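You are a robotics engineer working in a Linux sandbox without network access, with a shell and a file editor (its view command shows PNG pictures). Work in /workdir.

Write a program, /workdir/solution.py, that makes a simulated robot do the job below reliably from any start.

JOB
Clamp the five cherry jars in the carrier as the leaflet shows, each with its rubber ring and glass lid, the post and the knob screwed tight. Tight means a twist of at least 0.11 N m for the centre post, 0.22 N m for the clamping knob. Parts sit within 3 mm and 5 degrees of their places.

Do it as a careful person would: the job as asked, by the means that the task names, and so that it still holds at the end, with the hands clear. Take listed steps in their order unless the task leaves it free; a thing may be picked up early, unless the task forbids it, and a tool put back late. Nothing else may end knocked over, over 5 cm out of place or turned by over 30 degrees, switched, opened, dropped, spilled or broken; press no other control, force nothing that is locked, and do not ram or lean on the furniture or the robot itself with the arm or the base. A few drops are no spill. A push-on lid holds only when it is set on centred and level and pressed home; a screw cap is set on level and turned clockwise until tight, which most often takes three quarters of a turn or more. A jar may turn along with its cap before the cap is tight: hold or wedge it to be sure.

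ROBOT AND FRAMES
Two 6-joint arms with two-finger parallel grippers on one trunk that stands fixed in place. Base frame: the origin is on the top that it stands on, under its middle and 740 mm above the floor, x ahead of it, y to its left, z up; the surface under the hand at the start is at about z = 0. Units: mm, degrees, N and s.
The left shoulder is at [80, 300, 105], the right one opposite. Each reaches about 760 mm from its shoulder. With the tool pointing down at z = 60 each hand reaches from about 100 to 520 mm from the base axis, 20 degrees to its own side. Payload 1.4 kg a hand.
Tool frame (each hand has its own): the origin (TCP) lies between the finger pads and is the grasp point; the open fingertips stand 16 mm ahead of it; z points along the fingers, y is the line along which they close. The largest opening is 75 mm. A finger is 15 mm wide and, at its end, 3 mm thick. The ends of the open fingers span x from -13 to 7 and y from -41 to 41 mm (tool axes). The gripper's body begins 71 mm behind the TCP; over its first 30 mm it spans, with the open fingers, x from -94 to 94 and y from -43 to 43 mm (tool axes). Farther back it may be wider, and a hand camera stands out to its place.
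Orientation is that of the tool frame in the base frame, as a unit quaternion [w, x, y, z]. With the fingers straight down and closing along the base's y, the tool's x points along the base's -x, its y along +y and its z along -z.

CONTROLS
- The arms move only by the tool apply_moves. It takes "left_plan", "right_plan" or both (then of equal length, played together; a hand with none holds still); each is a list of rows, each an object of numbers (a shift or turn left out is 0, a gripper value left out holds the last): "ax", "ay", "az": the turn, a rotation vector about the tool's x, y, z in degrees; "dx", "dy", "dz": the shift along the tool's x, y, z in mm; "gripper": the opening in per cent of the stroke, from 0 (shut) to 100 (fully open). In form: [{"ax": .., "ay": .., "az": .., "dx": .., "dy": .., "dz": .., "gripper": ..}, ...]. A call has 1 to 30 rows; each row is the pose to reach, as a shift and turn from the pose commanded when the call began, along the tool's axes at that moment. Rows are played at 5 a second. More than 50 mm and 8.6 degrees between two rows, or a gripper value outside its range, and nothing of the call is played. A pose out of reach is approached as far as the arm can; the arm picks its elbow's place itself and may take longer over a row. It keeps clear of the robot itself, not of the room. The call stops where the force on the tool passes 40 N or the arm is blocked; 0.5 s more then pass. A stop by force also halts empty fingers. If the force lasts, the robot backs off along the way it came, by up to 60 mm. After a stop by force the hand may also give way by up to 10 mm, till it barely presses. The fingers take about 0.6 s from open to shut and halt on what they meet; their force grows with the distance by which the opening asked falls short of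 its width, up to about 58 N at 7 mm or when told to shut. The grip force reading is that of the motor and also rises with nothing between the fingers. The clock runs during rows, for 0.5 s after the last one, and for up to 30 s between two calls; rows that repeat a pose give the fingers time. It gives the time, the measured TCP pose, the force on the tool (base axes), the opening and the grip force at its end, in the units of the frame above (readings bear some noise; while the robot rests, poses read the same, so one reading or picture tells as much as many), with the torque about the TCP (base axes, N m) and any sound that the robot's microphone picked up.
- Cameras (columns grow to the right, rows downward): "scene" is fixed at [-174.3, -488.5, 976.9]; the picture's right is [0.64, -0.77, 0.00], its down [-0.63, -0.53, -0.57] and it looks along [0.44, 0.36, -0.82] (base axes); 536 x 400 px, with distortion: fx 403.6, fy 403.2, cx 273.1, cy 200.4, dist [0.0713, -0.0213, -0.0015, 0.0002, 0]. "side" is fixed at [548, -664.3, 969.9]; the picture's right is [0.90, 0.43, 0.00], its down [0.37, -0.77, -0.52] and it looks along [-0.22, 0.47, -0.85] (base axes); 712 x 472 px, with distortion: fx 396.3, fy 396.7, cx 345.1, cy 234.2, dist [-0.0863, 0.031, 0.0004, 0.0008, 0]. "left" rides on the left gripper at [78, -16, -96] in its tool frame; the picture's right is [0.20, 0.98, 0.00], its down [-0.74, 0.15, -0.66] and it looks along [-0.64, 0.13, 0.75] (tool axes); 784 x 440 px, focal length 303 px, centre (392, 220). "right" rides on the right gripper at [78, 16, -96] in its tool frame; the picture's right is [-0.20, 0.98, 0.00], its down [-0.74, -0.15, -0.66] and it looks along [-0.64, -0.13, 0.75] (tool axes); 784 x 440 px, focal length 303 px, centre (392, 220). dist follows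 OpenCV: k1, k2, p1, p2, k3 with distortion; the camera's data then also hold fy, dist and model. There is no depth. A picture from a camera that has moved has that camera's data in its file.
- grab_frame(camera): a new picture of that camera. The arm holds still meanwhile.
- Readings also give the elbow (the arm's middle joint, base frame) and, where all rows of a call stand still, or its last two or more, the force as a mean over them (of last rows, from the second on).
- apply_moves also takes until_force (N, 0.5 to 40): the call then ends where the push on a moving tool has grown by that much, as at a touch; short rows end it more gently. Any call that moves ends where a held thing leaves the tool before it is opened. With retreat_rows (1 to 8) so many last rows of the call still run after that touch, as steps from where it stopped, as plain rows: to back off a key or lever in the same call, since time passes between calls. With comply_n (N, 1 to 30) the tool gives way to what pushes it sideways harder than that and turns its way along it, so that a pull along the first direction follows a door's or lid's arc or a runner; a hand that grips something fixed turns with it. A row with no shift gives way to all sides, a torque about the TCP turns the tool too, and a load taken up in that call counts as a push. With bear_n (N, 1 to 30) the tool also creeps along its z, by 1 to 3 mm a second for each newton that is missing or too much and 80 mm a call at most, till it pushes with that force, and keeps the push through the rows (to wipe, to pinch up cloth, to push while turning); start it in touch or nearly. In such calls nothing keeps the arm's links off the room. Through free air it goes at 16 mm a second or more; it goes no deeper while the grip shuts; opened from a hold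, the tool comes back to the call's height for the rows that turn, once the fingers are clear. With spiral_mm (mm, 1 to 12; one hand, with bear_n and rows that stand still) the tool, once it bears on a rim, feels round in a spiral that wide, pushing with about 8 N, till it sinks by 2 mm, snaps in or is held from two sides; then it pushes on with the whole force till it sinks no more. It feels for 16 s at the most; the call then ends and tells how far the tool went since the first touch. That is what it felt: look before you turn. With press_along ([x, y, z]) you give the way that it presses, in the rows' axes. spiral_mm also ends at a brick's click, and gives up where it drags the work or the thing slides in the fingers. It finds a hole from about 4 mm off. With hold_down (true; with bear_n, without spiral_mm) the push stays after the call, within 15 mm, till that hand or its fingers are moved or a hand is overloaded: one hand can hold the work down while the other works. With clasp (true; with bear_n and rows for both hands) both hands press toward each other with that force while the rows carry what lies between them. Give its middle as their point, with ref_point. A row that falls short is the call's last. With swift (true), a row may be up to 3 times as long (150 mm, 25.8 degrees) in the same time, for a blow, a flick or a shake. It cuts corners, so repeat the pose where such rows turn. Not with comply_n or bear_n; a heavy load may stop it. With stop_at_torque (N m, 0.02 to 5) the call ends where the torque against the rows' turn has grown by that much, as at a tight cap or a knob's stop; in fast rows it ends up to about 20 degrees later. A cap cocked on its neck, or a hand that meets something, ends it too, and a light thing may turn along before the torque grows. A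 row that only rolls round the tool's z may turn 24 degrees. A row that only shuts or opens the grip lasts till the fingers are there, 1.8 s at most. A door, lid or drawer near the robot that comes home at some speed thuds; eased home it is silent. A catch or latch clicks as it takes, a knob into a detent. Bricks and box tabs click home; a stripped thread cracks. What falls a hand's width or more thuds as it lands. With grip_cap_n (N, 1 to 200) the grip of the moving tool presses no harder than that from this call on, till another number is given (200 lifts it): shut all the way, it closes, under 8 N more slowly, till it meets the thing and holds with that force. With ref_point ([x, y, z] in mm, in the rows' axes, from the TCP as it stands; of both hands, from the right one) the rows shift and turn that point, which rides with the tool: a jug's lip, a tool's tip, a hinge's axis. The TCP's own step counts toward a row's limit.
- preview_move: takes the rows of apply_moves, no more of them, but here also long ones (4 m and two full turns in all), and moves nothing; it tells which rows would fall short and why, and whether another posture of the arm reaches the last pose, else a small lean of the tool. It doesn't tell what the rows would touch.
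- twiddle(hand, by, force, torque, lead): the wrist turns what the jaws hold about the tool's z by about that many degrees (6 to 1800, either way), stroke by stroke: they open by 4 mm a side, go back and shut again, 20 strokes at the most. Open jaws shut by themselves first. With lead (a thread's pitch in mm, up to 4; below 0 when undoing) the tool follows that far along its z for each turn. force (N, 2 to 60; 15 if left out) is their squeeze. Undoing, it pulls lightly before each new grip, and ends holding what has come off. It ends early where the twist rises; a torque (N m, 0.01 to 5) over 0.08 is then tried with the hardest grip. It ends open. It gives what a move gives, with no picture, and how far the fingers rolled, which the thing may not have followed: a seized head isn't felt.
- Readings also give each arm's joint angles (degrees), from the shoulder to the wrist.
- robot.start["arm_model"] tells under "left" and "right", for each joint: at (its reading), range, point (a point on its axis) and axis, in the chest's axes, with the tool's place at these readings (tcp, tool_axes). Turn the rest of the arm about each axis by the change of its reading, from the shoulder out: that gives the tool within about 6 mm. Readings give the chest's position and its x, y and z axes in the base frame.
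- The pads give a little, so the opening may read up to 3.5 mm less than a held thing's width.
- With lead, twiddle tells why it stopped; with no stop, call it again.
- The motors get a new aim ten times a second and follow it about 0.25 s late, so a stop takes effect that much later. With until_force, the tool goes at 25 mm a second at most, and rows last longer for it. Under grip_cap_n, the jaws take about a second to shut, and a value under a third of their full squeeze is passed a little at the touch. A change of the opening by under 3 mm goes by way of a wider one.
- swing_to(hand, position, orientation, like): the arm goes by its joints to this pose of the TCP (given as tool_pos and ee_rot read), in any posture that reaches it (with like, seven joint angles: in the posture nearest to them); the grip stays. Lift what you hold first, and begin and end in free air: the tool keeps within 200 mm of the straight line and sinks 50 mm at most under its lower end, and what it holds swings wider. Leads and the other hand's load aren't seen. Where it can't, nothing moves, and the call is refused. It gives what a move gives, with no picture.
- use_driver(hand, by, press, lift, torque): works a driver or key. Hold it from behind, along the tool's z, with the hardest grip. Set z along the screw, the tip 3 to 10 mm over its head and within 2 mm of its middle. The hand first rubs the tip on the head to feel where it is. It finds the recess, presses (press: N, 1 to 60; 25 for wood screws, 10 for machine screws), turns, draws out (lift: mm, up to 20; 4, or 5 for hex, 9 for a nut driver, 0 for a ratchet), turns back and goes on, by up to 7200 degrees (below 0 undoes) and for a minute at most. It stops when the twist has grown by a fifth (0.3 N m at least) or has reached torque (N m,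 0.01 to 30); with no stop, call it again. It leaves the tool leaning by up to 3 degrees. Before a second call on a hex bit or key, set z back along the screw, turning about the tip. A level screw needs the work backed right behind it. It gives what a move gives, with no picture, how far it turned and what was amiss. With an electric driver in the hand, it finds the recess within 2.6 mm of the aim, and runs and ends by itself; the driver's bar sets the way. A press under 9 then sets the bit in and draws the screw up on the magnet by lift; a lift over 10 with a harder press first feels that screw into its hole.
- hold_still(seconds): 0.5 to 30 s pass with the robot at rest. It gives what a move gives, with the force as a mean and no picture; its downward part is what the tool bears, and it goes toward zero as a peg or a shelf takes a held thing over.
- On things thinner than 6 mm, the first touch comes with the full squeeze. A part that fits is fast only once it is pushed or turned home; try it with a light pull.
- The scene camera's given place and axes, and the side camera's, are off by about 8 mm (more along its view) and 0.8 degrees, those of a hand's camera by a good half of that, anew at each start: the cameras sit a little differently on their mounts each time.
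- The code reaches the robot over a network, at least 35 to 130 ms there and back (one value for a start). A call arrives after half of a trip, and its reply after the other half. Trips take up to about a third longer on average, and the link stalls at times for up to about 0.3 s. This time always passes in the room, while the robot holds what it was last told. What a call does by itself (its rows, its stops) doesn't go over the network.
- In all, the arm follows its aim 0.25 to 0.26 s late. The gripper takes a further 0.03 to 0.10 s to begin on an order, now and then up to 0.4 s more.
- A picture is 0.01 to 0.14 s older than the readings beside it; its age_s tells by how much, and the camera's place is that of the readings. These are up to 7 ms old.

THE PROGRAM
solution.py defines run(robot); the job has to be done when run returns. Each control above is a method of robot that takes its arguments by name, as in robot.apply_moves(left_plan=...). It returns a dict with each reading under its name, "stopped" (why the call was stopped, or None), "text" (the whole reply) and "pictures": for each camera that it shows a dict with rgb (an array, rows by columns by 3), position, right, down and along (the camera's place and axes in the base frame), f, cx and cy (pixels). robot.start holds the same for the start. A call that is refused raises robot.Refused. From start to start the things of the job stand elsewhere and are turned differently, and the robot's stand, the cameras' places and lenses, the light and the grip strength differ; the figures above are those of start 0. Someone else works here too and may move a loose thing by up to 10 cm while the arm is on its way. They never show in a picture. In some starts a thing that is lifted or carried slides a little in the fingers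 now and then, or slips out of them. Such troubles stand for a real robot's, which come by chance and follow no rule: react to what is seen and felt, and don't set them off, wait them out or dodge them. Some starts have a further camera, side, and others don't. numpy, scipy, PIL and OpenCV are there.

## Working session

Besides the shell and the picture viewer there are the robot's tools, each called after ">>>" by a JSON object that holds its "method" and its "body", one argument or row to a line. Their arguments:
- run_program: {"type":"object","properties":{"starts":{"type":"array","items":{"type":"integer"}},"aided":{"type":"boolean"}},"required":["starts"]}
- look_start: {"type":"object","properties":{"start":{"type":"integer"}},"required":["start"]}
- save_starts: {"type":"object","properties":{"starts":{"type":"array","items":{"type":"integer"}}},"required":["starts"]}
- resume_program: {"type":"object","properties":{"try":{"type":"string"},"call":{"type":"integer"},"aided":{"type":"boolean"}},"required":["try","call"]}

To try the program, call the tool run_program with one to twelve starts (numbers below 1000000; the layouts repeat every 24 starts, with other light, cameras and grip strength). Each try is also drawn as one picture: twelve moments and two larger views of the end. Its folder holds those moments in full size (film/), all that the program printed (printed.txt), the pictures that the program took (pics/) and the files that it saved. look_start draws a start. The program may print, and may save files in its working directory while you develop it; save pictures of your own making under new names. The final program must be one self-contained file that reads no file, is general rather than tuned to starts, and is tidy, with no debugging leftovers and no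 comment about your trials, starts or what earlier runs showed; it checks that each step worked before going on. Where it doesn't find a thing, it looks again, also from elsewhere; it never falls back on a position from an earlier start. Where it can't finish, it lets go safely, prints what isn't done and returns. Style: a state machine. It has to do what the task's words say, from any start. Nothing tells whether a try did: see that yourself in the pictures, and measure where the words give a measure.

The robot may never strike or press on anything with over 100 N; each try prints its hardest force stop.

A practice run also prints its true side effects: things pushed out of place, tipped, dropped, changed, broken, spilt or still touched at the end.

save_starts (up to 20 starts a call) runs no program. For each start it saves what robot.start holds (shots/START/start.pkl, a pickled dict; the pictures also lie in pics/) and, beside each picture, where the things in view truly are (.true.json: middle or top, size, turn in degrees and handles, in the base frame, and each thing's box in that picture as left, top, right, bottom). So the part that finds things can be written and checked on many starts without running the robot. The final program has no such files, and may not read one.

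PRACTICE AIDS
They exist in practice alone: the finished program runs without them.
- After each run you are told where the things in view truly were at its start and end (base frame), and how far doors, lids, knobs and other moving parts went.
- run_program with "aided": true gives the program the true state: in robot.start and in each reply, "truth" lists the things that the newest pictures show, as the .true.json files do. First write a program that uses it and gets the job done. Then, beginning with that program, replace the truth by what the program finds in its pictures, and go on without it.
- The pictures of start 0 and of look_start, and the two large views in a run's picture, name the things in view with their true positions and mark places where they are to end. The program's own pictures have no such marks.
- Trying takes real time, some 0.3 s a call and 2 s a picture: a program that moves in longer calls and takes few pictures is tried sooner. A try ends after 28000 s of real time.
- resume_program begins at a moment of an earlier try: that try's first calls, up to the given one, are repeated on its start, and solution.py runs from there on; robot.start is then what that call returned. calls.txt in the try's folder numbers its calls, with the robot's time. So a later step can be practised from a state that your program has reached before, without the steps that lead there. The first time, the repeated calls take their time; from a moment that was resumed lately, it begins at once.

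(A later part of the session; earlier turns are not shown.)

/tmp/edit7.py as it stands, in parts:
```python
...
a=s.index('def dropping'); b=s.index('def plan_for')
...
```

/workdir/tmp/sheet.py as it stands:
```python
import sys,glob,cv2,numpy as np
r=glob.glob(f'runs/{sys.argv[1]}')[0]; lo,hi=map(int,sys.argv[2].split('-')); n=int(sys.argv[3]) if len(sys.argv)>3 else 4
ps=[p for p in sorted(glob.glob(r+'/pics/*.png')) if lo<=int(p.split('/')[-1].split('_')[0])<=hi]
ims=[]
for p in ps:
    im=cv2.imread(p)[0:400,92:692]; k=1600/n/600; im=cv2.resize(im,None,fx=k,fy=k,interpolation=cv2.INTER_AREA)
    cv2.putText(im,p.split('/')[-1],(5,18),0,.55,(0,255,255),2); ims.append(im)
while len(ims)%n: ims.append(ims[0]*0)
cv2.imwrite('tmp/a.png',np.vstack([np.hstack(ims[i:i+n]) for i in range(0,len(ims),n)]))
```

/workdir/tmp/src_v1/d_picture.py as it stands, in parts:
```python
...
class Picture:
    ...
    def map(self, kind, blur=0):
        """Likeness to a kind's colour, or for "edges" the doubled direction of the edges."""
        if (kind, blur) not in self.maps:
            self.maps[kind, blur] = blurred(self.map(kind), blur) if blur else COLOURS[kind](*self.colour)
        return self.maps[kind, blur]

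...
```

View /workdir/tmp/a.png

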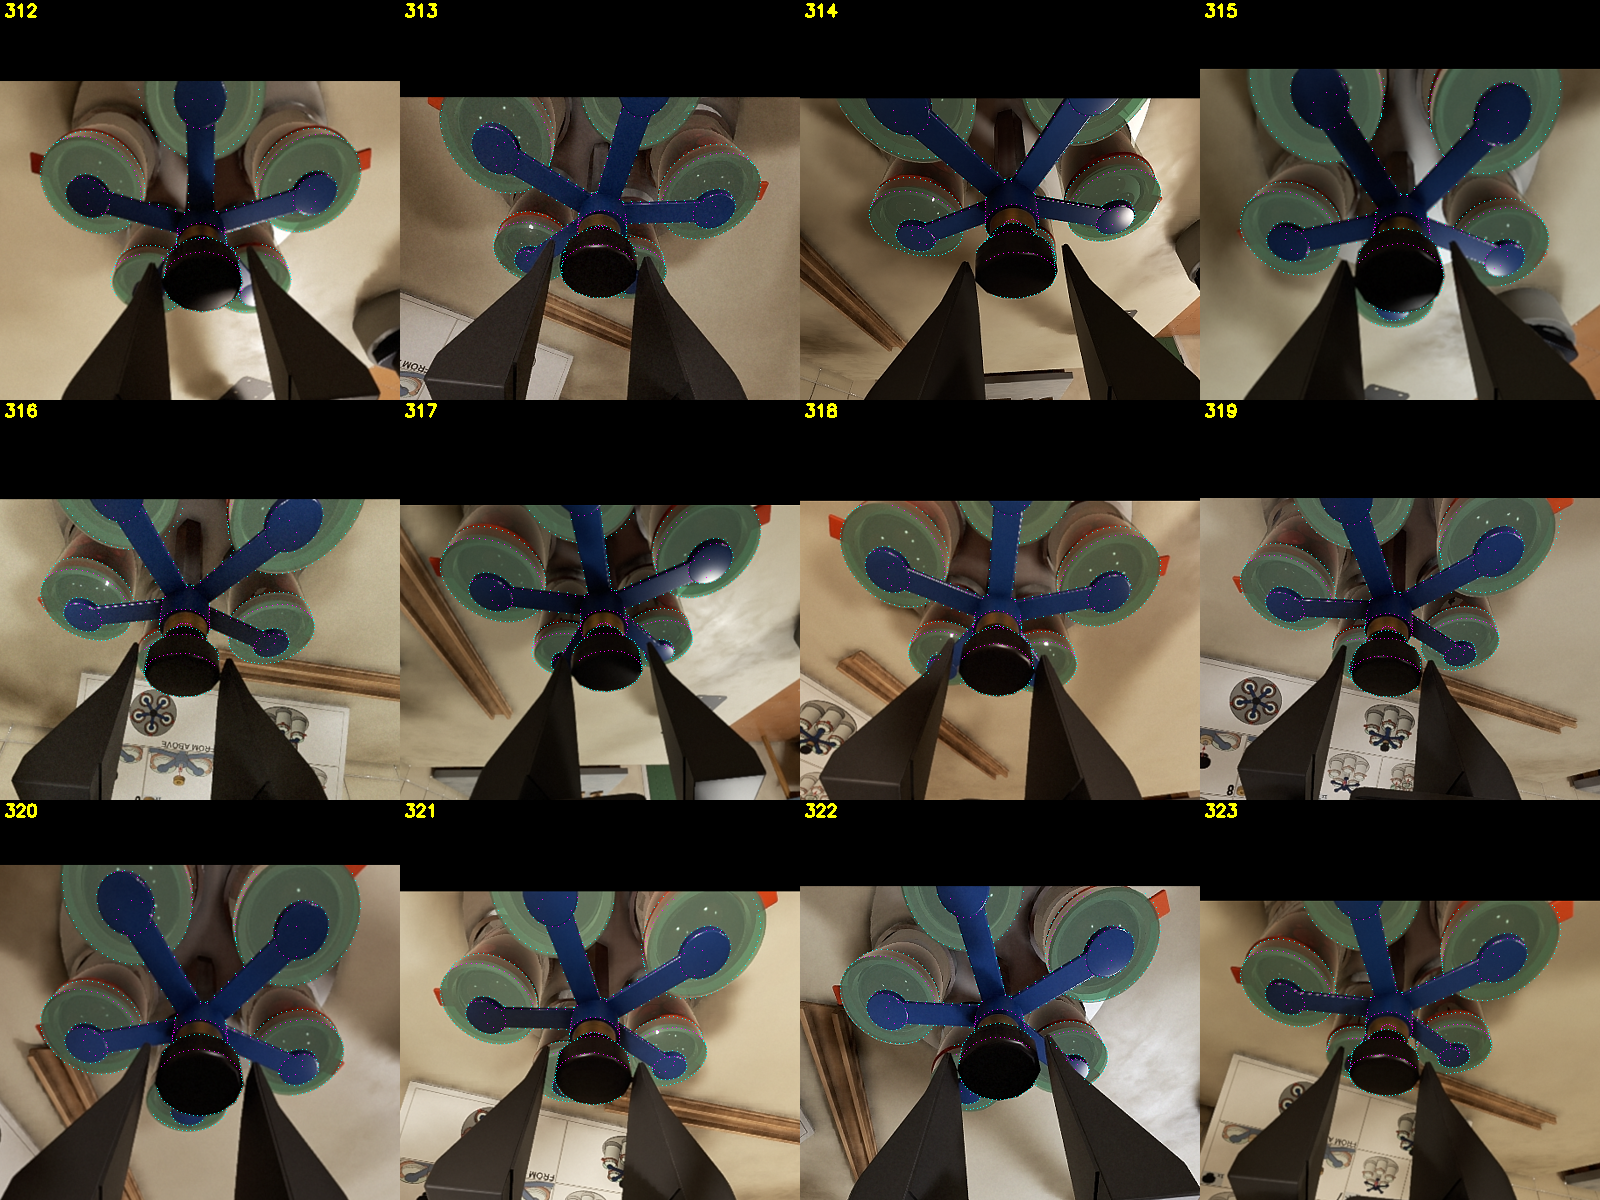

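```bash
cd /workdir && ls runs/035_start313/pics | grep png | sed -n 20,75p | tr '\n' ' '; timeout 100 python tmp/sheet.py 035_start313 50-150 6
```

```text
047_right.png 051_right.png 053_right.png 058_right.png 060_right.png 063_right.png 065_right.png 067_right.png 072_right.png 075_right.png 077_right.png 079_right.png 084_right.png 086_right.png 090_right.png 092_right.png 097_right.png 099_right.png 104_right.png 106_right.png 111_right.png 113_right.png 116_right.png 119_right.png 121_right.png 122_right.png 124_right.png 126_right.png 131_right.png 133_right.png 138_right.png 140_right.png 143_right.png 146_right.png 150_right.png 152_right.png 157_right.png 159_right.png 163_right.png 165_right.png 168_right.png 170_right.png 172_right.png 174_right.png 179_right.png 182_right.png 186_left.png 188_left.png 190_left.png 192_left.png 195_left.png 198_left.png 200_left.png 202_left.png 205_left.png 209_left.png 
```

View /workdir/tmp/a.png

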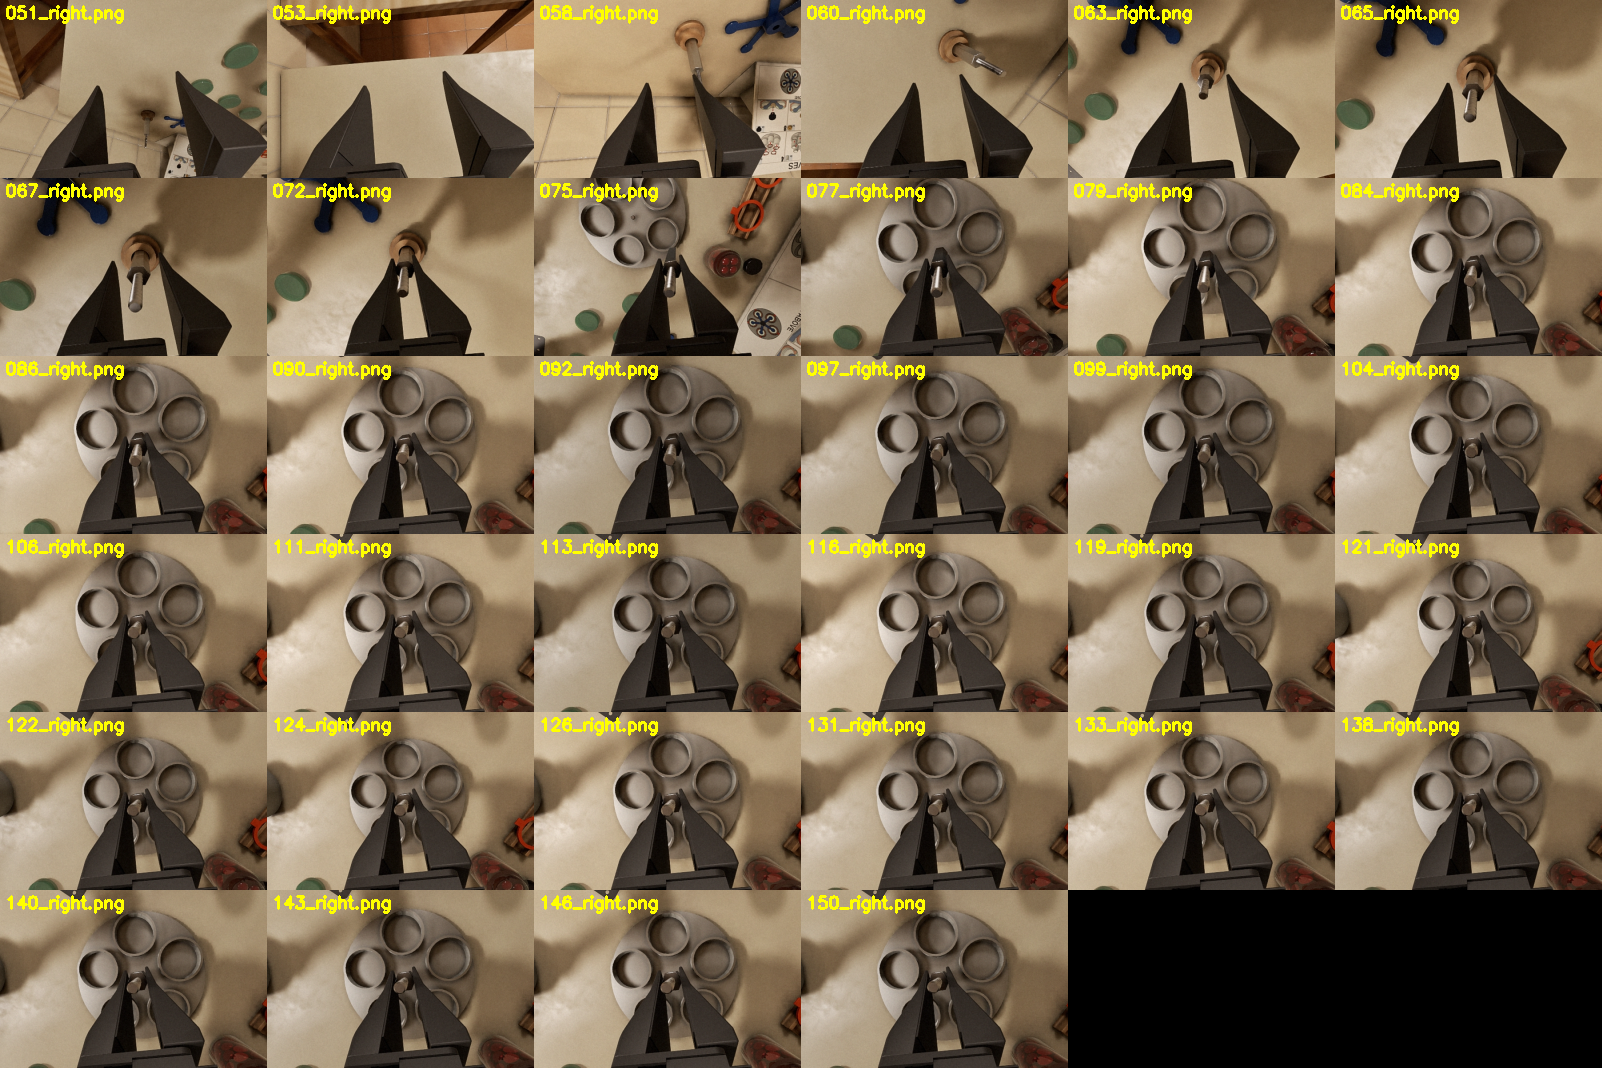

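```bash
cd /workdir && cat > tmp/zoom.py <<'E'
import sys,glob,cv2,numpy as np
r=glob.glob(f'runs/{sys.argv[1]}')[0]; ks=list(map(int,sys.argv[2].split(','))); n=int(sys.argv[3]); x0,y0,x1,y1=eval(sys.argv[4])
ims=[]
for k in ks:
    p=glob.glob(r+f'/pics/{k:03d}_*.png')[0]
    im=cv2.imread(p)[y0:y1,x0:x1]; s=1600/n/(x1-x0); im=cv2.resize(im,None,fx=s,fy=s,interpolation=cv2.INTER_CUBIC); im=(255*(im/255.)**.7).astype(np.uint8)
    cv2.putText(im,p.split('/')[-1],(5,18),0,.55,(0,255,255),2); ims.append(im)
while len(ims)%n: ims.append(ims[0]*0)
cv2.imwrite('tmp/a.png',np.vstack([np.hstack(ims[i:i+n]) for i in range(0,len(ims),n)]))
E
timeout 100 python tmp/zoom.py 035_start313 72,77,79,84,90,104,119,126,150,163,165,168,170,172,174,179,182,190 6 "(290,90,510,340)"
```

```text
(no output)
```

View /workdir/tmp/a.png

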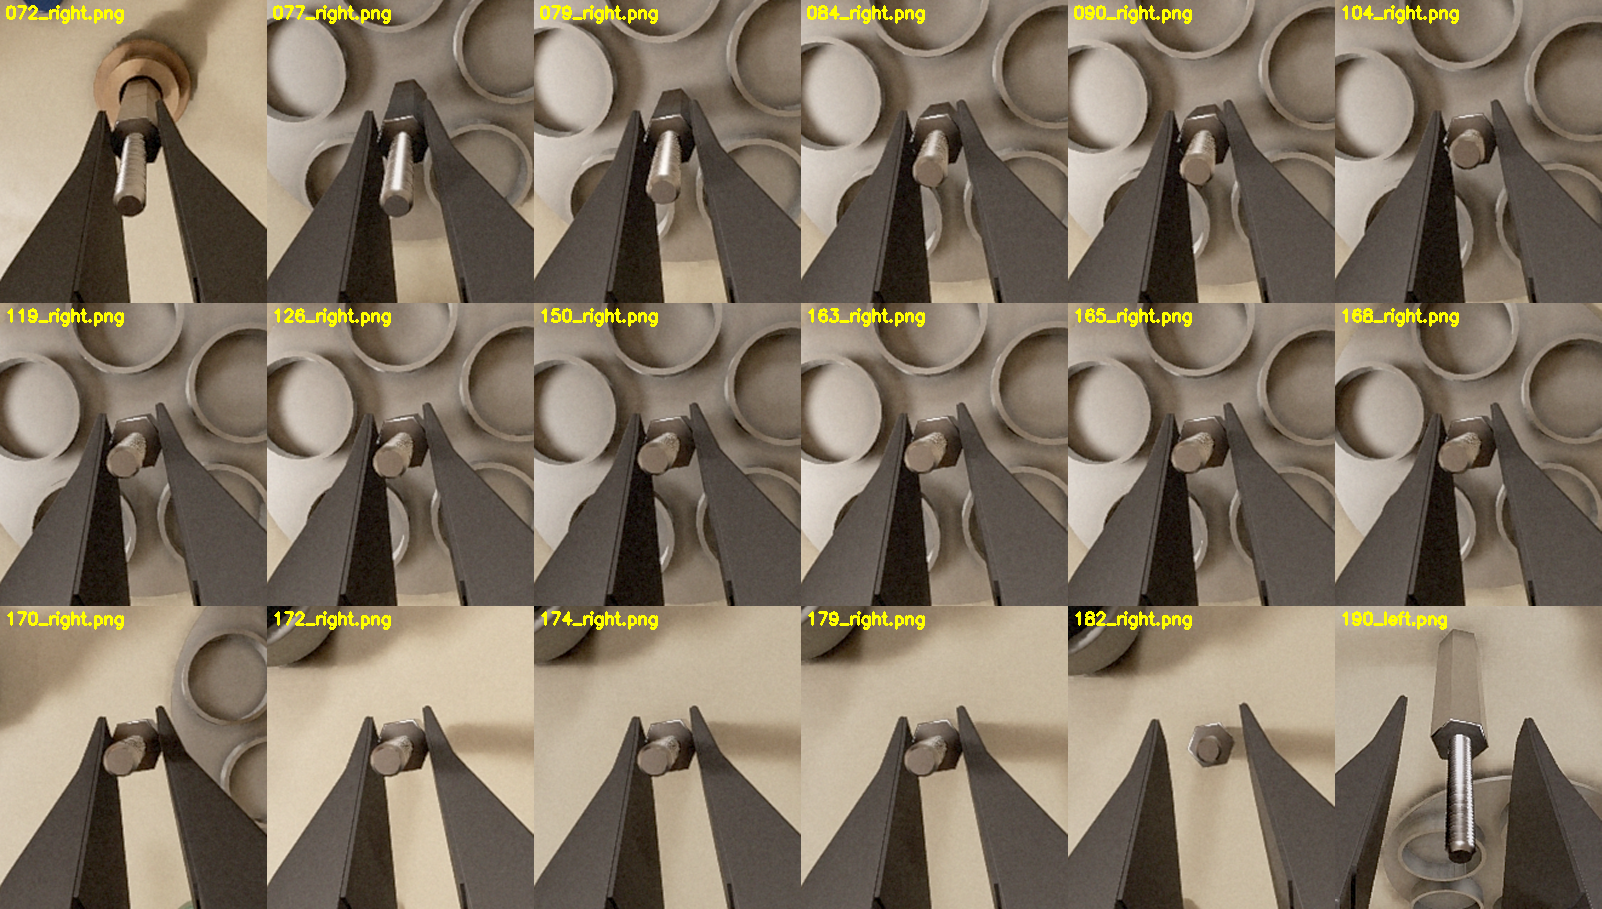

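>>> {"method": "run_program", "body": {
  "starts": [324,325,326,327,328,329,330,331,332,333,334,335],
  "aided": false
}}

```text
start 324: the program ran to its end; ended at 1370 s after 716 calls; force stops 0; side effects: none; picture: runs/036_start324/film.png
truly, at the start (base frame, mm): jar carrier middle [207.0, -68.0, 11.0], turned -100.0 degrees; cherry jar middle [223.0, 125.0, 38.0], turned -12.0 degrees; rubber ring middle [474.0, 394.0, 18.0], turned -178.0 degrees; glass lid middle [353.0, -452.0, 7.0], turned 7.0 degrees; cherry jar middle [381.0, 205.0, 38.0], turned 37.0 degrees; rubber ring middle [478.0, 314.0, 18.0], turned -178.0 degrees; glass lid middle [253.0, -368.0, 7.0], turned 60.0 degrees; cherry jar middle [260.0, 368.0, 38.0], turned -125.0 degrees; rubber ring middle [481.0, 234.0, 18.0], turned -178.0 degrees; glass lid middle [175.0, -518.0, 7.0], turned -150.0 degrees; cherry jar middle [281.0, 240.0, 38.0], turned 56.0 degrees; rubber ring middle [484.0, 154.0, 18.0], turned -178.0 degrees; glass lid middle [492.0, -69.0, 7.0], turned 63.0 degrees; cherry jar middle [358.0, 399.0, 38.0], turned -174.0 degrees; rubber ring middle [487.0, 74.0, 18.0], turned -178.0 degrees; glass lid middle [337.0, -545.0, 7.0], turned 34.0 degrees
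truly, at the end (base frame, mm): jar carrier middle [207.0, -68.0, 11.0], turned -100.0 degrees; cherry jar middle [239.0, -10.0, 46.0], turned 159.0 degrees; rubber ring middle [218.0, -139.0, 75.0], turned -82.0 degrees; glass lid middle [271.0, -78.0, 83.0], turned -61.0 degrees; cherry jar middle [217.0, -134.0, 45.0], turned -45.0 degrees; rubber ring middle [143.0, -98.0, 75.0], turned -154.0 degrees; glass lid middle [218.0, -135.0, 83.0], turned 50.0 degrees; cherry jar middle [161.0, -20.0, 46.0], turned 33.0 degrees; rubber ring middle [157.0, -16.0, 75.0], turned 135.0 degrees; glass lid middle [149.0, -95.0, 83.0], turned 20.0 degrees; cherry jar middle [148.0, -96.0, 45.0], turned -34.0 degrees; rubber ring middle [242.0, -5.0, 75.0], turned 61.0 degrees; glass lid middle [162.0, -21.0, 83.0], turned -84.0 degrees; cherry jar middle [271.0, -79.0, 46.0], turned 126.0 degrees; rubber ring middle [277.0, -80.0, 75.0], turned -9.0 degrees; glass lid middle [239.0, -10.0, 83.0], turned 147.0 degrees

start 325: the program ran to its end; ended at 1573 s after 860 calls; force stops 0; side effects: none; picture: runs/036_start325/film.png
truly, at the start (base frame, mm): jar carrier middle [258.0, -276.0, 11.0], turned -96.0 degrees; cherry jar middle [278.0, 11.0, 38.0], turned 148.0 degrees; rubber ring middle [413.0, 145.0, 18.0], turned -179.0 degrees; glass lid middle [194.0, -471.0, 7.0], turned -114.0 degrees; cherry jar middle [112.0, -102.0, 38.0], turned 98.0 degrees; rubber ring middle [415.0, 65.0, 18.0], turned -179.0 degrees; glass lid middle [304.0, -558.0, 7.0], turned -85.0 degrees; cherry jar middle [174.0, 12.0, 38.0], turned 105.0 degrees; rubber ring middle [417.0, -15.0, 18.0], turned -179.0 degrees; glass lid middle [142.0, -726.0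, 7.0], turned 69.0 degrees; cherry jar middle [267.0, 191.0, 38.0], turned -89.0 degrees; rubber ring middle [419.0, -95.0, 18.0], turned -179.0 degrees; glass lid middle [2.0, -478.0, 7.0], turned 90.0 degrees; cherry jar middle [532.0, 13.0, 38.0], turned 141.0 degrees; rubber ring middle [421.0, -175.0, 18.0], turned -179.0 degrees; glass lid middle [244.0, -656.0, 7.0], turned 179.0 degrees
truly, at the end (base frame, mm): jar carrier middle [250.0, -277.0, 11.0], turned -97.0 degrees; cherry jar middle [262.0, -341.0, 45.0], turned 170.0 degrees; rubber ring middle [320.0, -287.0, 75.0], turned -10.0 degrees; glass lid middle [201.0, -232.0, 83.0], turned 167.0 degrees; cherry jar middle [192.0, -310.0, 45.0], turned 80.0 degrees; rubber ring middle [280.0, -212.0, 75.0], turned 66.0 degrees; glass lid middle [193.0, -311.0, 83.0], turned 81.0 degrees; cherry jar middle [200.0, -231.0, 46.0], turned 19.0 degrees; rubber ring middle [263.0, -346.0, 75.0], turned -78.0 degrees; glass lid middle [277.0, -216.0, 83.0], turned 113.0 degrees; cherry jar middle [315.0, -286.0, 46.0], turned -43.0 degrees; rubber ring middle [188.0, -312.0, 75.0], turned -150.0 degrees; glass lid middle [262.0, -341.0, 83.0], turned 163.0 degrees; cherry jar middle [277.0, -216.0, 46.0], turned -145.0 degrees; rubber ring middle [197.0, -228.0, 75.0], turned 138.0 degrees; glass lid middle [315.0, -285.0, 83.0], turned 144.0 degrees
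Trouble in the step 'seat': the post does not go on

start 326: the program ran to its end; ended at 1596 s after 842 calls; force stops 0; side effects: none; picture: runs/036_start326/film.png
truly, at the start (base frame, mm): jar carrier middle [277.0, -303.0, 11.0], turned 178.0 degrees; cherry jar middle [199.0, -44.0, 38.0], turned 74.0 degrees; rubber ring middle [466.0, 102.0, 18.0], turned -175.0 degrees; glass lid middle [29.0, -661.0, 7.0], turned 43.0 degrees; cherry jar middle [368.0, 36.0, 38.0], turned -130.0 degrees; rubber ring middle [473.0, 22.0, 18.0], turned -175.0 degrees; glass lid middle [318.0, -738.0, 7.0], turned -165.0 degrees; cherry jar middle [618.0, -33.0, 38.0], turned -90.0 degrees; rubber ring middle [480.0, -57.0, 18.0], turned -175.0 degrees; glass lid middle [288.0, -620.0, 7.0], turned 88.0 degrees; cherry jar middle [294.0, -81.0, 38.0], turned -96.0 degrees; rubber ring middle [487.0, -137.0, 18.0], turned -175.0 degrees; glass lid middle [419.0, -475.0, 7.0], turned -156.0 degrees; cherry jar middle [225.0, 73.0, 38.0], turned -41.0 degrees; rubber ring middle [494.0, -217.0, 18.0], turned -175.0 degrees; glass lid middle [92.0, -478.0, 7.0], turned 109.0 degrees
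truly, at the end (base frame, mm): jar carrier middle [276.0, -304.0, 11.0], turned 178.0 degrees; cherry jar middle [213.0, -321.0, 45.0], turned 149.0 degrees; rubber ring middle [343.0, -330.0, 75.0], turned -21.0 degrees; glass lid middle [213.0, -321.0, 83.0], turned 159.0 degrees; cherry jar middle [239.0, -250.0, 46.0], turned -85.0 degrees; rubber ring middle [319.0, -248.0, 75.0], turned 52.0 degrees; glass lid middle [273.0, -369.0, 83.0], turned 44.0 degrees; cherry jar middle [315.0, -252.0, 46.0], turned 97.0 degrees; rubber ring middle [273.0, -374.0, 75.0], turned -92.0 degrees; glass lid middle [338.0, -327.0, 83.0], turned 89.0 degrees; cherry jar middle [338.0, -328.0, 46.0], turned -101.0 degrees; rubber ring middle [236.0, -247.0, 75.0], turned 125.0 degrees; glass lid middle [239.0, -249.0, 83.0], turned 90.0 degrees; cherry jar middle [274.0, -368.0, 45.0], turned 46.0 degrees; rubber ring middle [209.0, -322.0, 75.0], turned -164.0 degrees; glass lid middle [315.0, -253.0, 83.0], turned -106.0 degrees
Trouble in the step 'carry': stopped in row 10 (right hand): the held thing left the tool; the commanded pose is now the measured one

start 327: the program ran to its end; ended at 1550 s after 805 calls; force stops 0; side effects: none; picture: runs/036_start327/film.png
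truly, at the start (base frame, mm): jar carrier middle [325.0, -50.0, 11.0], turned -90.0 degrees; cherry jar middle [114.0, 160.0, 38.0], turned 62.0 degrees; rubber ring middle [518.0, 287.0, 18.0], turned 177.0 degrees; glass lid middle [163.0, -258.0, 7.0], turned 86.0 degrees; cherry jar middle [242.0, 384.0, 38.0], turned -60.0 degrees; rubber ring middle [515.0, 207.0, 18.0], turned 177.0 degrees; glass lid middle [188.0, -374.0, 7.0], turned -83.0 degrees; cherry jar middle [289.0, 183.0, 38.0], turned -24.0 degrees; rubber ring middle [511.0, 127.0, 18.0], turned 177.0 degrees; glass lid middle [319.0, -387.0, 7.0], turned 14.0 degrees; cherry jar middle [361.0, 346.0, 38.0], turned -85.0 degrees; rubber ring middle [507.0, 48.0, 18.0], turned 177.0 degrees; glass lid middle [499.0, -173.0, 7.0], turned 160.0 degrees; cherry jar middle [151.0, -27.0, 38.0], turned -86.0 degrees; rubber ring middle [504.0, -32.0, 18.0], turned 177.0 degrees; glass lid middle [168.0, -117.0, 7.0], turned -90.0 degrees
truly, at the end (base frame, mm): jar carrier middle [325.0, -50.0, 11.0], turned -90.0 degrees; cherry jar middle [346.0, -112.0, 46.0], turned 156.0 degrees; rubber ring middle [269.0, -8.0, 75.0], turned 142.0 degrees; glass lid middle [273.0, -11.0, 83.0], turned -116.0 degrees; cherry jar middle [392.0, -50.0, 46.0], turned -147.0 degrees; rubber ring middle [267.0, -91.0, 75.0], turned -145.0 degrees; glass lid middle [346.0, -112.0, 83.0], turned -82.0 degrees; cherry jar middle [346.0, 12.0, 46.0], turned -24.0 degrees; rubber ring middle [349.0, 16.0, 75.0], turned 71.0 degrees; glass lid middle [346.0, 11.0, 83.0], turned 100.0 degrees; cherry jar middle [273.0, -11.0, 45.0], turned -157.0 degrees; rubber ring middle [397.0, -49.0, 75.0], turned 1.0 degrees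; glass lid middle [272.0, -89.0, 83.0], turned -171.0 degrees; cherry jar middle [272.0, -88.0, 45.0], turned 11.0 degrees; rubber ring middle [348.0, -116.0, 75.0], turned -72.0 degrees; glass lid middle [392.0, -50.0, 83.0], turned 104.0 degrees
Trouble in the step 'grasp': the hand does not get to the ring
Trouble in the step 'grasp': the fingers missed the ring
Trouble in the step 'grasp': the hand does not get to the ring

start 328: the program ran to its end; ended at 1419 s after 728 calls; force stops 0; side effects: none; picture: runs/036_start328/film.png
truly, at the start (base frame, mm): jar carrier middle [325.0, 50.0, 11.0], turned -90.0 degrees; cherry jar middle [295.0, 272.0, 38.0], turned 144.0 degrees; rubber ring middle [495.0, 407.0, 18.0], turned -180.0 degrees; glass lid middle [146.0, -86.0, 7.0], turned 108.0 degrees; cherry jar middle [364.0, 524.0, 38.0], turned -117.0 degrees; rubber ring middle [495.0, 327.0, 18.0], turned -180.0 degrees; glass lid middle [143.0, 94.0, 7.0], turned 68.0 degrees; cherry jar middle [354.0, 379.0, 38.0], turned -175.0 degrees; rubber ring middle [495.0, 247.0, 18.0], turned -180.0 degrees; glass lid middle [227.0, -307.0, 7.0], turned 16.0 degrees; cherry jar middle [261.0, 434.0, 38.0], turned -106.0 degrees; rubber ring middle [495.0, 167.0, 18.0], turned -180.0 degrees; glass lid middle [149.0, -195.0, 7.0], turned -26.0 degrees; cherry jar middle [178.0, 350.0, 38.0], turned 91.0 degrees; rubber ring middle [496.0, 87.0, 18.0], turned -180.0 degrees; glass lid middle [275.0, -408.0, 7.0], turned 5.0 degrees
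truly, at the end (base frame, mm): jar carrier middle [325.0, 51.0, 11.0], turned -90.0 degrees; cherry jar middle [272.0, 90.0, 46.0], turned 58.0 degrees; rubber ring middle [269.0, 9.0, 75.0], turned -143.0 degrees; glass lid middle [271.0, 89.0, 83.0], turned -172.0 degrees; cherry jar middle [392.0, 50.0, 46.0], turned 150.0 degrees; rubber ring middle [268.0, 92.0, 75.0], turned 143.0 degrees; glass lid middle [392.0, 51.0, 83.0], turned -148.0 degrees; cherry jar middle [346.0, -13.0, 45.0], turned 114.0 degrees; rubber ring middle [348.0, 117.0, 75.0], turned 71.0 degrees; glass lid middle [346.0, -12.0, 83.0], turned 153.0 degrees; cherry jar middle [272.0, 13.0, 45.0], turned 68.0 degrees; rubber ring middle [348.0, -17.0, 75.0], turned -71.0 degrees; glass lid middle [273.0, 13.0, 83.0], turned -4.0 degrees; cherry jar middle [346.0, 112.0, 46.0], turned 98.0 degrees; rubber ring middle [396.0, 50.0, 75.0], turned 0.0 degrees; glass lid middle [346.0, 111.0, 83.0], turned 171.0 degrees

start 329: the program ran to its end; ended at 1455 s after 763 calls; force stops 0; side effects: none; picture: runs/036_start329/film.png
truly, at the start (base frame, mm): jar carrier middle [325.0, 50.0, 11.0], turned -90.0 degrees; cherry jar middle [187.0, 238.0, 38.0], turned 96.0 degrees; rubber ring middle [480.0, 460.0, 18.0], turned -179.0 degrees; glass lid middle [269.0, -161.0, 7.0], turned -89.0 degrees; cherry jar middle [258.0, 512.0, 38.0], turned -149.0 degrees; rubber ring middle [481.0, 380.0, 18.0], turned -179.0 degrees; glass lid middle [129.0, 88.0, 7.0], turned 175.0 degrees; cherry jar middle [607.0, 477.0, 38.0], turned -156.0 degrees; rubber ring middle [482.0, 300.0, 18.0], turned -179.0 degrees; glass lid middle [69.0, -134.0, 7.0], turned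 83.0 degrees; cherry jar middle [338.0, 266.0, 38.0], turned -6.0 degrees; rubber ring middle [483.0, 220.0, 18.0], turned -179.0 degrees; glass lid middle [497.0, 21.0, 7.0], turned -143.0 degrees; cherry jar middle [274.0, 373.0, 38.0], turned 54.0 degrees; rubber ring middle [484.0, 140.0, 18.0], turned -179.0 degrees; glass lid middle [358.0, -382.0, 7.0], turned 36.0 degrees
truly, at the end (base frame, mm): jar carrier middle [325.0, 50.0, 11.0], turned -90.0 degrees; cherry jar middle [345.0, -14.0, 45.0], turned 3.0 degrees; rubber ring middle [268.0, 9.0, 75.0], turned -143.0 degrees; glass lid middle [344.0, -14.0, 83.0], turned -118.0 degrees; cherry jar middle [270.0, 90.0, 46.0], turned -99.0 degrees; rubber ring middle [267.0, 92.0, 75.0], turned 146.0 degrees; glass lid middle [391.0, 49.0, 83.0], turned -99.0 degrees; cherry jar middle [271.0, 12.0, 45.0], turned -105.0 degrees; rubber ring middle [346.0, 117.0, 75.0], turned 72.0 degrees; glass lid middle [272.0, 12.0, 83.0], turned -18.0 degrees; cherry jar middle [391.0, 49.0, 46.0], turned 144.0 degrees; rubber ring middle [347.0, -19.0, 75.0], turned -72.0 degrees; glass lid middle [345.0, 111.0, 83.0], turned -151.0 degrees; cherry jar middle [345.0, 112.0, 46.0], turned 68.0 degrees; rubber ring middle [395.0, 49.0, 75.0], turned 0.0 degrees; glass lid middle [270.0, 89.0, 83.0], turned -144.0 degrees

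start 330: the program ran to its end; ended at 1490 s after 774 calls; force stops 0; side effects: none; picture: runs/036_start330/film.png
truly, at the start (base frame, mm): jar carrier middle [174.0, -127.0, 11.0], turned -95.0 degrees; cherry jar middle [157.0, 113.0, 38.0], turned -136.0 degrees; rubber ring middle [470.0, 281.0, 18.0], turned 178.0 degrees; glass lid middle [450.0, -192.0, 7.0], turned 37.0 degrees; cherry jar middle [184.0, 240.0, 38.0], turned 122.0 degrees; rubber ring middle [468.0, 201.0, 18.0], turned 178.0 degrees; glass lid middle [215.0, -336.0, 7.0], turned -81.0 degrees; cherry jar middle [289.0, 191.0, 38.0], turned 64.0 degrees; rubber ring middle [466.0, 121.0, 18.0], turned 178.0 degrees; glass lid middle [244.0, -669.0, 7.0], turned 67.0 degrees; cherry jar middle [358.0, 32.0, 38.0], turned -161.0 degrees; rubber ring middle [464.0, 41.0, 18.0], turned 178.0 degrees; glass lid middle [305.0, -467.0, 7.0], turned 87.0 degrees; cherry jar middle [621.0, 189.0, 38.0], turned 123.0 degrees; rubber ring middle [462.0, -39.0, 18.0], turned 178.0 degrees; glass lid middle [326.0, -298.0, 7.0], turned -75.0 degrees
truly, at the end (base frame, mm): jar carrier middle [174.0, -127.0, 11.0], turned -95.0 degrees; cherry jar middle [117.0, -161.0, 45.0], turned -140.0 degrees; rubber ring middle [120.0, -81.0, 75.0], turned 141.0 degrees; glass lid middle [240.0, -133.0, 83.0], turned -83.0 degrees; cherry jar middle [239.0, -133.0, 46.0], turned 74.0 degrees; rubber ring middle [245.0, -134.0, 75.0], turned -6.0 degrees; glass lid middle [198.0, -66.0, 83.0], turned -57.0 degrees; cherry jar middle [199.0, -67.0, 46.0], turned 92.0 degrees; rubber ring middle [201.0, -63.0, 75.0], turned 66.0 degrees; glass lid middle [124.0, -84.0, 83.0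], turned 5.0 degrees; cherry jar middle [188.0, -192.0, 45.0], turned -121.0 degrees; rubber ring middle [191.0, -196.0, 75.0], turned -75.0 degrees; glass lid middle [188.0, -191.0, 83.0], turned 147.0 degrees; cherry jar middle [123.0, -84.0, 46.0], turned -98.0 degrees; rubber ring middle [113.0, -164.0, 75.0], turned -149.0 degrees; glass lid middle [117.0, -162.0, 83.0], turned -115.0 degrees

start 331: the program ran to its end; ended at 1605 s after 833 calls; force stops 0; side effects: none; picture: runs/036_start331/film.png
truly, at the start (base frame, mm): jar carrier middle [325.0, 150.0, 11.0], turned -90.0 degrees; cherry jar middle [352.0, 547.0, 38.0], turned 151.0 degrees; rubber ring middle [479.0, 545.0, 18.0], turned 180.0 degrees; glass lid middle [147.0, 157.0, 7.0], turned 99.0 degrees; cherry jar middle [266.0, 353.0, 38.0], turned 89.0 degrees; rubber ring middle [479.0, 465.0, 18.0], turned 180.0 degrees; glass lid middle [242.0, -182.0, 7.0], turned -50.0 degrees; cherry jar middle [80.0, 468.0, 38.0], turned -61.0 degrees; rubber ring middle [478.0, 385.0, 18.0], turned 180.0 degrees; glass lid middle [603.0, -231.0, 7.0], turned 176.0 degrees; cherry jar middle [574.0, 432.0, 38.0], turned -33.0 degrees; rubber ring middle [477.0, 305.0, 18.0], turned 180.0 degrees; glass lid middle [261.0, -308.0, 7.0], turned -104.0 degrees; cherry jar middle [373.0, 365.0, 38.0], turned -67.0 degrees; rubber ring middle [477.0, 225.0, 18.0], turned 180.0 degrees; glass lid middle [307.0, -43.0, 7.0], turned 150.0 degrees
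truly, at the end (base frame, mm): jar carrier middle [325.0, 150.0, 11.0], turned -90.0 degrees; cherry jar middle [346.0, 88.0, 45.0], turned -122.0 degrees; rubber ring middle [394.0, 149.0, 75.0], turned 1.0 degrees; glass lid middle [346.0, 89.0, 83.0], turned 128.0 degrees; cherry jar middle [271.0, 189.0, 46.0], turned 167.0 degrees; rubber ring middle [348.0, 83.0, 75.0], turned -72.0 degrees; glass lid middle [391.0, 150.0, 83.0], turned -27.0 degrees; cherry jar middle [345.0, 212.0, 46.0], turned -105.0 degrees; rubber ring middle [347.0, 216.0, 75.0], turned 72.0 degrees; glass lid middle [271.0, 112.0, 83.0], turned -147.0 degrees; cherry jar middle [272.0, 112.0, 45.0], turned 39.0 degrees; rubber ring middle [268.0, 108.0, 75.0], turned -145.0 degrees; glass lid middle [346.0, 212.0, 83.0], turned 119.0 degrees; cherry jar middle [390.0, 150.0, 46.0], turned -158.0 degrees; rubber ring middle [268.0, 192.0, 75.0], turned 143.0 degrees; glass lid middle [271.0, 190.0, 83.0], turned -89.0 degrees
Trouble in the step 'carry': there is no clear way
Trouble in the step 'carry': there is no clear way
Trouble in the step 'carry': stopped in row 8 (left hand): the held thing left the tool; the commanded pose is now the measured one
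Trouble in the step 'carry': stopped in row 10 (left hand): the held thing left the tool; the commanded pose is now the measured one

start 332: the program ran to its end; ended at 1502 s after 759 calls; force stops 0; side effects: none; picture: runs/036_start332/film.png
truly, at the start (base frame, mm): jar carrier middle [258.0, 135.0, 11.0], turned -171.0 degrees; cherry jar middle [238.0, 379.0, 38.0], turned -82.0 degrees; rubber ring middle [464.0, 564.0, 18.0], turned 177.0 degrees; glass lid middle [203.0, -53.0, 7.0], turned -50.0 degrees; cherry jar middle [645.0, 486.0, 38.0], turned 88.0 degrees; rubber ring middle [460.0, 484.0, 18.0], turned 177.0 degrees; glass lid middle [631.0, -178.0, 7.0], turned -42.0 degrees; cherry jar middle [345.0, 326.0, 38.0], turned 31.0 degrees; rubber ring middle [456.0, 404.0, 18.0], turned 177.0 degrees; glass lid middle [278.0, -169.0, 7.0], turned -143.0 degrees; cherry jar middle [373.0, 620.0, 38.0], turned 77.0 degrees; rubber ring middle [453.0, 324.0, 18.0], turned 177.0 degrees; glass lid middle [285.0, -284.0, 7.0], turned 143.0 degrees; cherry jar middle [361.0, 419.0, 38.0], turned 82.0 degrees; rubber ring middle [449.0, 244.0, 18.0], turned 177.0 degrees; glass lid middle [38.0, -118.0, 7.0], turned -59.0 degrees
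truly, at the end (base frame, mm): jar carrier middle [258.0, 135.0, 11.0], turned -171.0 degrees; cherry jar middle [211.0, 183.0, 45.0], turned -98.0 degrees; rubber ring middle [327.0, 123.0, 75.0], turned -9.0 degrees; glass lid middle [211.0, 182.0, 83.0], turned -31.0 degrees; cherry jar middle [200.0, 106.0, 45.0], turned 100.0 degrees; rubber ring middle [269.0, 65.0, 75.0], turned -84.0 degrees; glass lid middle [200.0, 107.0, 83.0], turned -15.0 degrees; cherry jar middle [322.0, 125.0, 46.0], turned 138.0 degrees; rubber ring middle [289.0, 197.0, 75.0], turned 64.0 degrees; glass lid middle [287.0, 193.0, 83.0], turned 92.0 degrees; cherry jar middle [268.0, 71.0, 46.0], turned 147.0 degrees; rubber ring middle [197.0, 104.0, 75.0], turned -154.0 degrees; glass lid middle [267.0, 72.0, 83.0], turned -119.0 degrees; cherry jar middle [288.0, 193.0, 46.0], turned 17.0 degrees; rubber ring middle [208.0, 185.0, 75.0], turned 135.0 degrees; glass lid middle [321.0, 125.0, 83.0], turned -61.0 degrees
Trouble in the step 'grasp': the lid is not where it was

start 333: the program ran to its end; ended at 1466 s after 769 calls; force stops 0; side effects: none; picture: runs/036_start333/film.png
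truly, at the start (base frame, mm): jar carrier middle [297.0, 53.0, 11.0], turned -90.0 degrees; cherry jar middle [275.0, 275.0, 38.0], turned 98.0 degrees; rubber ring middle [448.0, 457.0, 18.0], turned -175.0 degrees; glass lid middle [349.0, -310.0, 7.0], turned 151.0 degrees; cherry jar middle [362.0, 259.0, 38.0], turned -10.0 degrees; rubber ring middle [456.0, 377.0, 18.0], turned -175.0 degrees; glass lid middle [173.0, -387.0, 7.0], turned -74.0 degrees; cherry jar middle [174.0, 304.0, 38.0], turned -169.0 degrees; rubber ring middle [463.0, 297.0, 18.0], turned -175.0 degrees; glass lid middle [237.0, -490.0, 7.0], turned 62.0 degrees; cherry jar middle [580.0, 434.0, 38.0], turned 173.0 degrees; rubber ring middle [471.0, 218.0, 18.0], turned -175.0 degrees; glass lid middle [271.0, -176.0, 7.0], turned 58.0 degrees; cherry jar middle [244.0, 446.0, 38.0], turned -81.0 degrees; rubber ring middle [478.0, 138.0, 18.0], turned -175.0 degrees; glass lid middle [152.0, -174.0, 7.0], turned -64.0 degrees
truly, at the end (base frame, mm): jar carrier middle [297.0, 53.0, 11.0], turned -91.0 degrees; cherry jar middle [317.0, 115.0, 46.0], turned 162.0 degrees; rubber ring middle [241.0, 12.0, 75.0], turned -144.0 degrees; glass lid middle [243.0, 92.0, 83.0], turned 71.0 degrees; cherry jar middle [362.0, 53.0, 46.0], turned 40.0 degrees; rubber ring middle [240.0, 94.0, 75.0], turned 142.0 degrees; glass lid middle [317.0, 116.0, 83.0], turned 156.0 degrees; cherry jar middle [317.0, -10.0, 45.0], turned 31.0 degrees; rubber ring middle [319.0, 120.0, 75.0], turned 74.0 degrees; glass lid middle [317.0, -10.0, 83.0], turned -162.0 degrees; cherry jar middle [244.0, 16.0, 45.0], turned 79.0 degrees; rubber ring middle [319.0, -15.0, 75.0], turned -73.0 degrees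; glass lid middle [245.0, 17.0, 83.0], turned 86.0 degrees; cherry jar middle [243.0, 92.0, 46.0], turned 134.0 degrees; rubber ring middle [366.0, 52.0, 75.0], turned 0.0 degrees; glass lid middle [362.0, 52.0, 83.0], turned 73.0 degrees

start 334: the program ran to its end; ended at 1467 s after 737 calls; force stops 0; side effects: none; picture: runs/036_start334/film.png
truly, at the start (base frame, mm): jar carrier middle [233.0, 29.0, 11.0], turned 80.0 degrees; cherry jar middle [340.0, 519.0, 38.0], turned 74.0 degrees; rubber ring middle [434.0, 475.0, 18.0], turned -170.0 degrees; glass lid middle [308.0, -332.0, 7.0], turned 150.0 degrees; cherry jar middle [203.0, 378.0, 38.0], turned -47.0 degrees; rubber ring middle [448.0, 396.0, 18.0], turned -170.0 degrees; glass lid middle [428.0, 52.0, 7.0], turned 118.0 degrees; cherry jar middle [115.0, 420.0, 38.0], turned -17.0 degrees; rubber ring middle [463.0, 318.0, 18.0], turned -170.0 degrees; glass lid middle [611.0, -306.0, 7.0], turned 1.0 degrees; cherry jar middle [324.0, 229.0, 38.0], turned -2.0 degrees; rubber ring middle [477.0, 239.0, 18.0], turned -170.0 degrees; glass lid middle [179.0, -136.0, 7.0], turned 178.0 degrees; cherry jar middle [207.0, 203.0, 38.0], turned -148.0 degrees; rubber ring middle [491.0, 160.0, 18.0], turned -170.0 degrees; glass lid middle [261.0, -232.0, 7.0], turned 28.0 degrees
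truly, at the end (base frame, mm): jar carrier middle [233.0, 29.0, 11.0], turned 80.0 degrees; cherry jar middle [203.0, -28.0, 45.0], turned 122.0 degrees; rubber ring middle [282.0, -22.0, 75.0], turned -45.0 degrees; glass lid middle [167.0, 41.0, 83.0], turned -98.0 degrees; cherry jar middle [293.0, 58.0, 46.0], turned 24.0 degrees; rubber ring middle [163.0, 41.0, 75.0], turned 170.0 degrees; glass lid middle [204.0, -28.0, 83.0], turned -29.0 degrees; cherry jar middle [223.0, 96.0, 46.0], turned 18.0 degrees; rubber ring middle [223.0, 100.0, 75.0], turned 100.0 degrees; glass lid middle [293.0, 57.0, 83.0], turned 28.0 degrees; cherry jar middle [279.0, -19.0, 46.0], turned -54.0 degrees; rubber ring middle [298.0, 60.0, 75.0], turned 28.0 degrees; glass lid middle [222.0, 95.0, 83.0], turned -62.0 degrees; cherry jar middle [167.0, 41.0, 45.0], turned 115.0 degrees; rubber ring middle [201.0, -33.0, 75.0], turned -118.0 degrees; glass lid middle [278.0, -19.0, 83.0], turned 48.0 degrees
Trouble in the step 'grasp': the hand does not get to the washer

start 335: the program ran to its end; ended at 1656 s after 862 calls; force stops 0; side effects: none; picture: runs/036_start335/film.png
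truly, at the start (base frame, mm): jar carrier middle [321.0, -42.0, 11.0], turned -89.0 degrees; cherry jar middle [145.0, -57.0, 38.0], turned 90.0 degrees; rubber ring middle [516.0, 355.0, 18.0], turned 178.0 degrees; glass lid middle [236.0, -217.0, 7.0], turned 146.0 degrees; cherry jar middle [285.0, 182.0, 38.0], turned -133.0 degrees; rubber ring middle [513.0, 275.0, 18.0], turned 178.0 degrees; glass lid middle [394.0, -592.0, 7.0], turned 59.0 degrees; cherry jar middle [186.0, 125.0, 38.0], turned 11.0 degrees; rubber ring middle [510.0, 195.0, 18.0], turned 178.0 degrees; glass lid middle [468.0, -496.0, 7.0], turned -80.0 degrees; cherry jar middle [655.0, 358.0, 38.0], turned 104.0 degrees; rubber ring middle [507.0, 115.0, 18.0], turned 178.0 degrees; glass lid middle [334.0, -251.0, 7.0], turned 102.0 degrees; cherry jar middle [235.0, 303.0, 38.0], turned 30.0 degrees; rubber ring middle [503.0, 35.0, 18.0], turned 178.0 degrees; glass lid middle [182.0, -466.0, 7.0], turned -57.0 degrees
truly, at the end (base frame, mm): jar carrier middle [321.0, -42.0, 11.0], turned -89.0 degrees; cherry jar middle [268.0, -82.0, 45.0], turned -146.0 degrees; rubber ring middle [344.0, -109.0, 75.0], turned -71.0 degrees; glass lid middle [342.0, -106.0, 83.0], turned 111.0 degrees; cherry jar middle [339.0, 21.0, 46.0], turned -96.0 degrees; rubber ring middle [265.0, -84.0, 75.0], turned -144.0 degrees; glass lid middle [268.0, -81.0, 83.0], turned -5.0 degrees; cherry jar middle [268.0, -4.0, 46.0], turned -32.0 degrees; rubber ring middle [264.0, -1.0, 75.0], turned 144.0 degrees; glass lid middle [267.0, -3.0, 83.0], turned -7.0 degrees; cherry jar middle [342.0, -106.0, 45.0], turned -84.0 degrees; rubber ring middle [341.0, 25.0, 75.0], turned 74.0 degrees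; glass lid middle [387.0, -43.0, 83.0], turned 102.0 degrees; cherry jar middle [387.0, -43.0, 46.0], turned -40.0 degrees; rubber ring middle [392.0, -43.0, 75.0], turned 0.0 degrees; glass lid middle [338.0, 21.0, 83.0], turned 95.0 degrees
Trouble in the step 'carry': stopped in row 9 (left hand): the held thing left the tool; the commanded pose is now the measured one
Trouble in the step 'carry': stopped in row 25 (left hand): the held thing left the tool; the commanded pose is now the measured one
```

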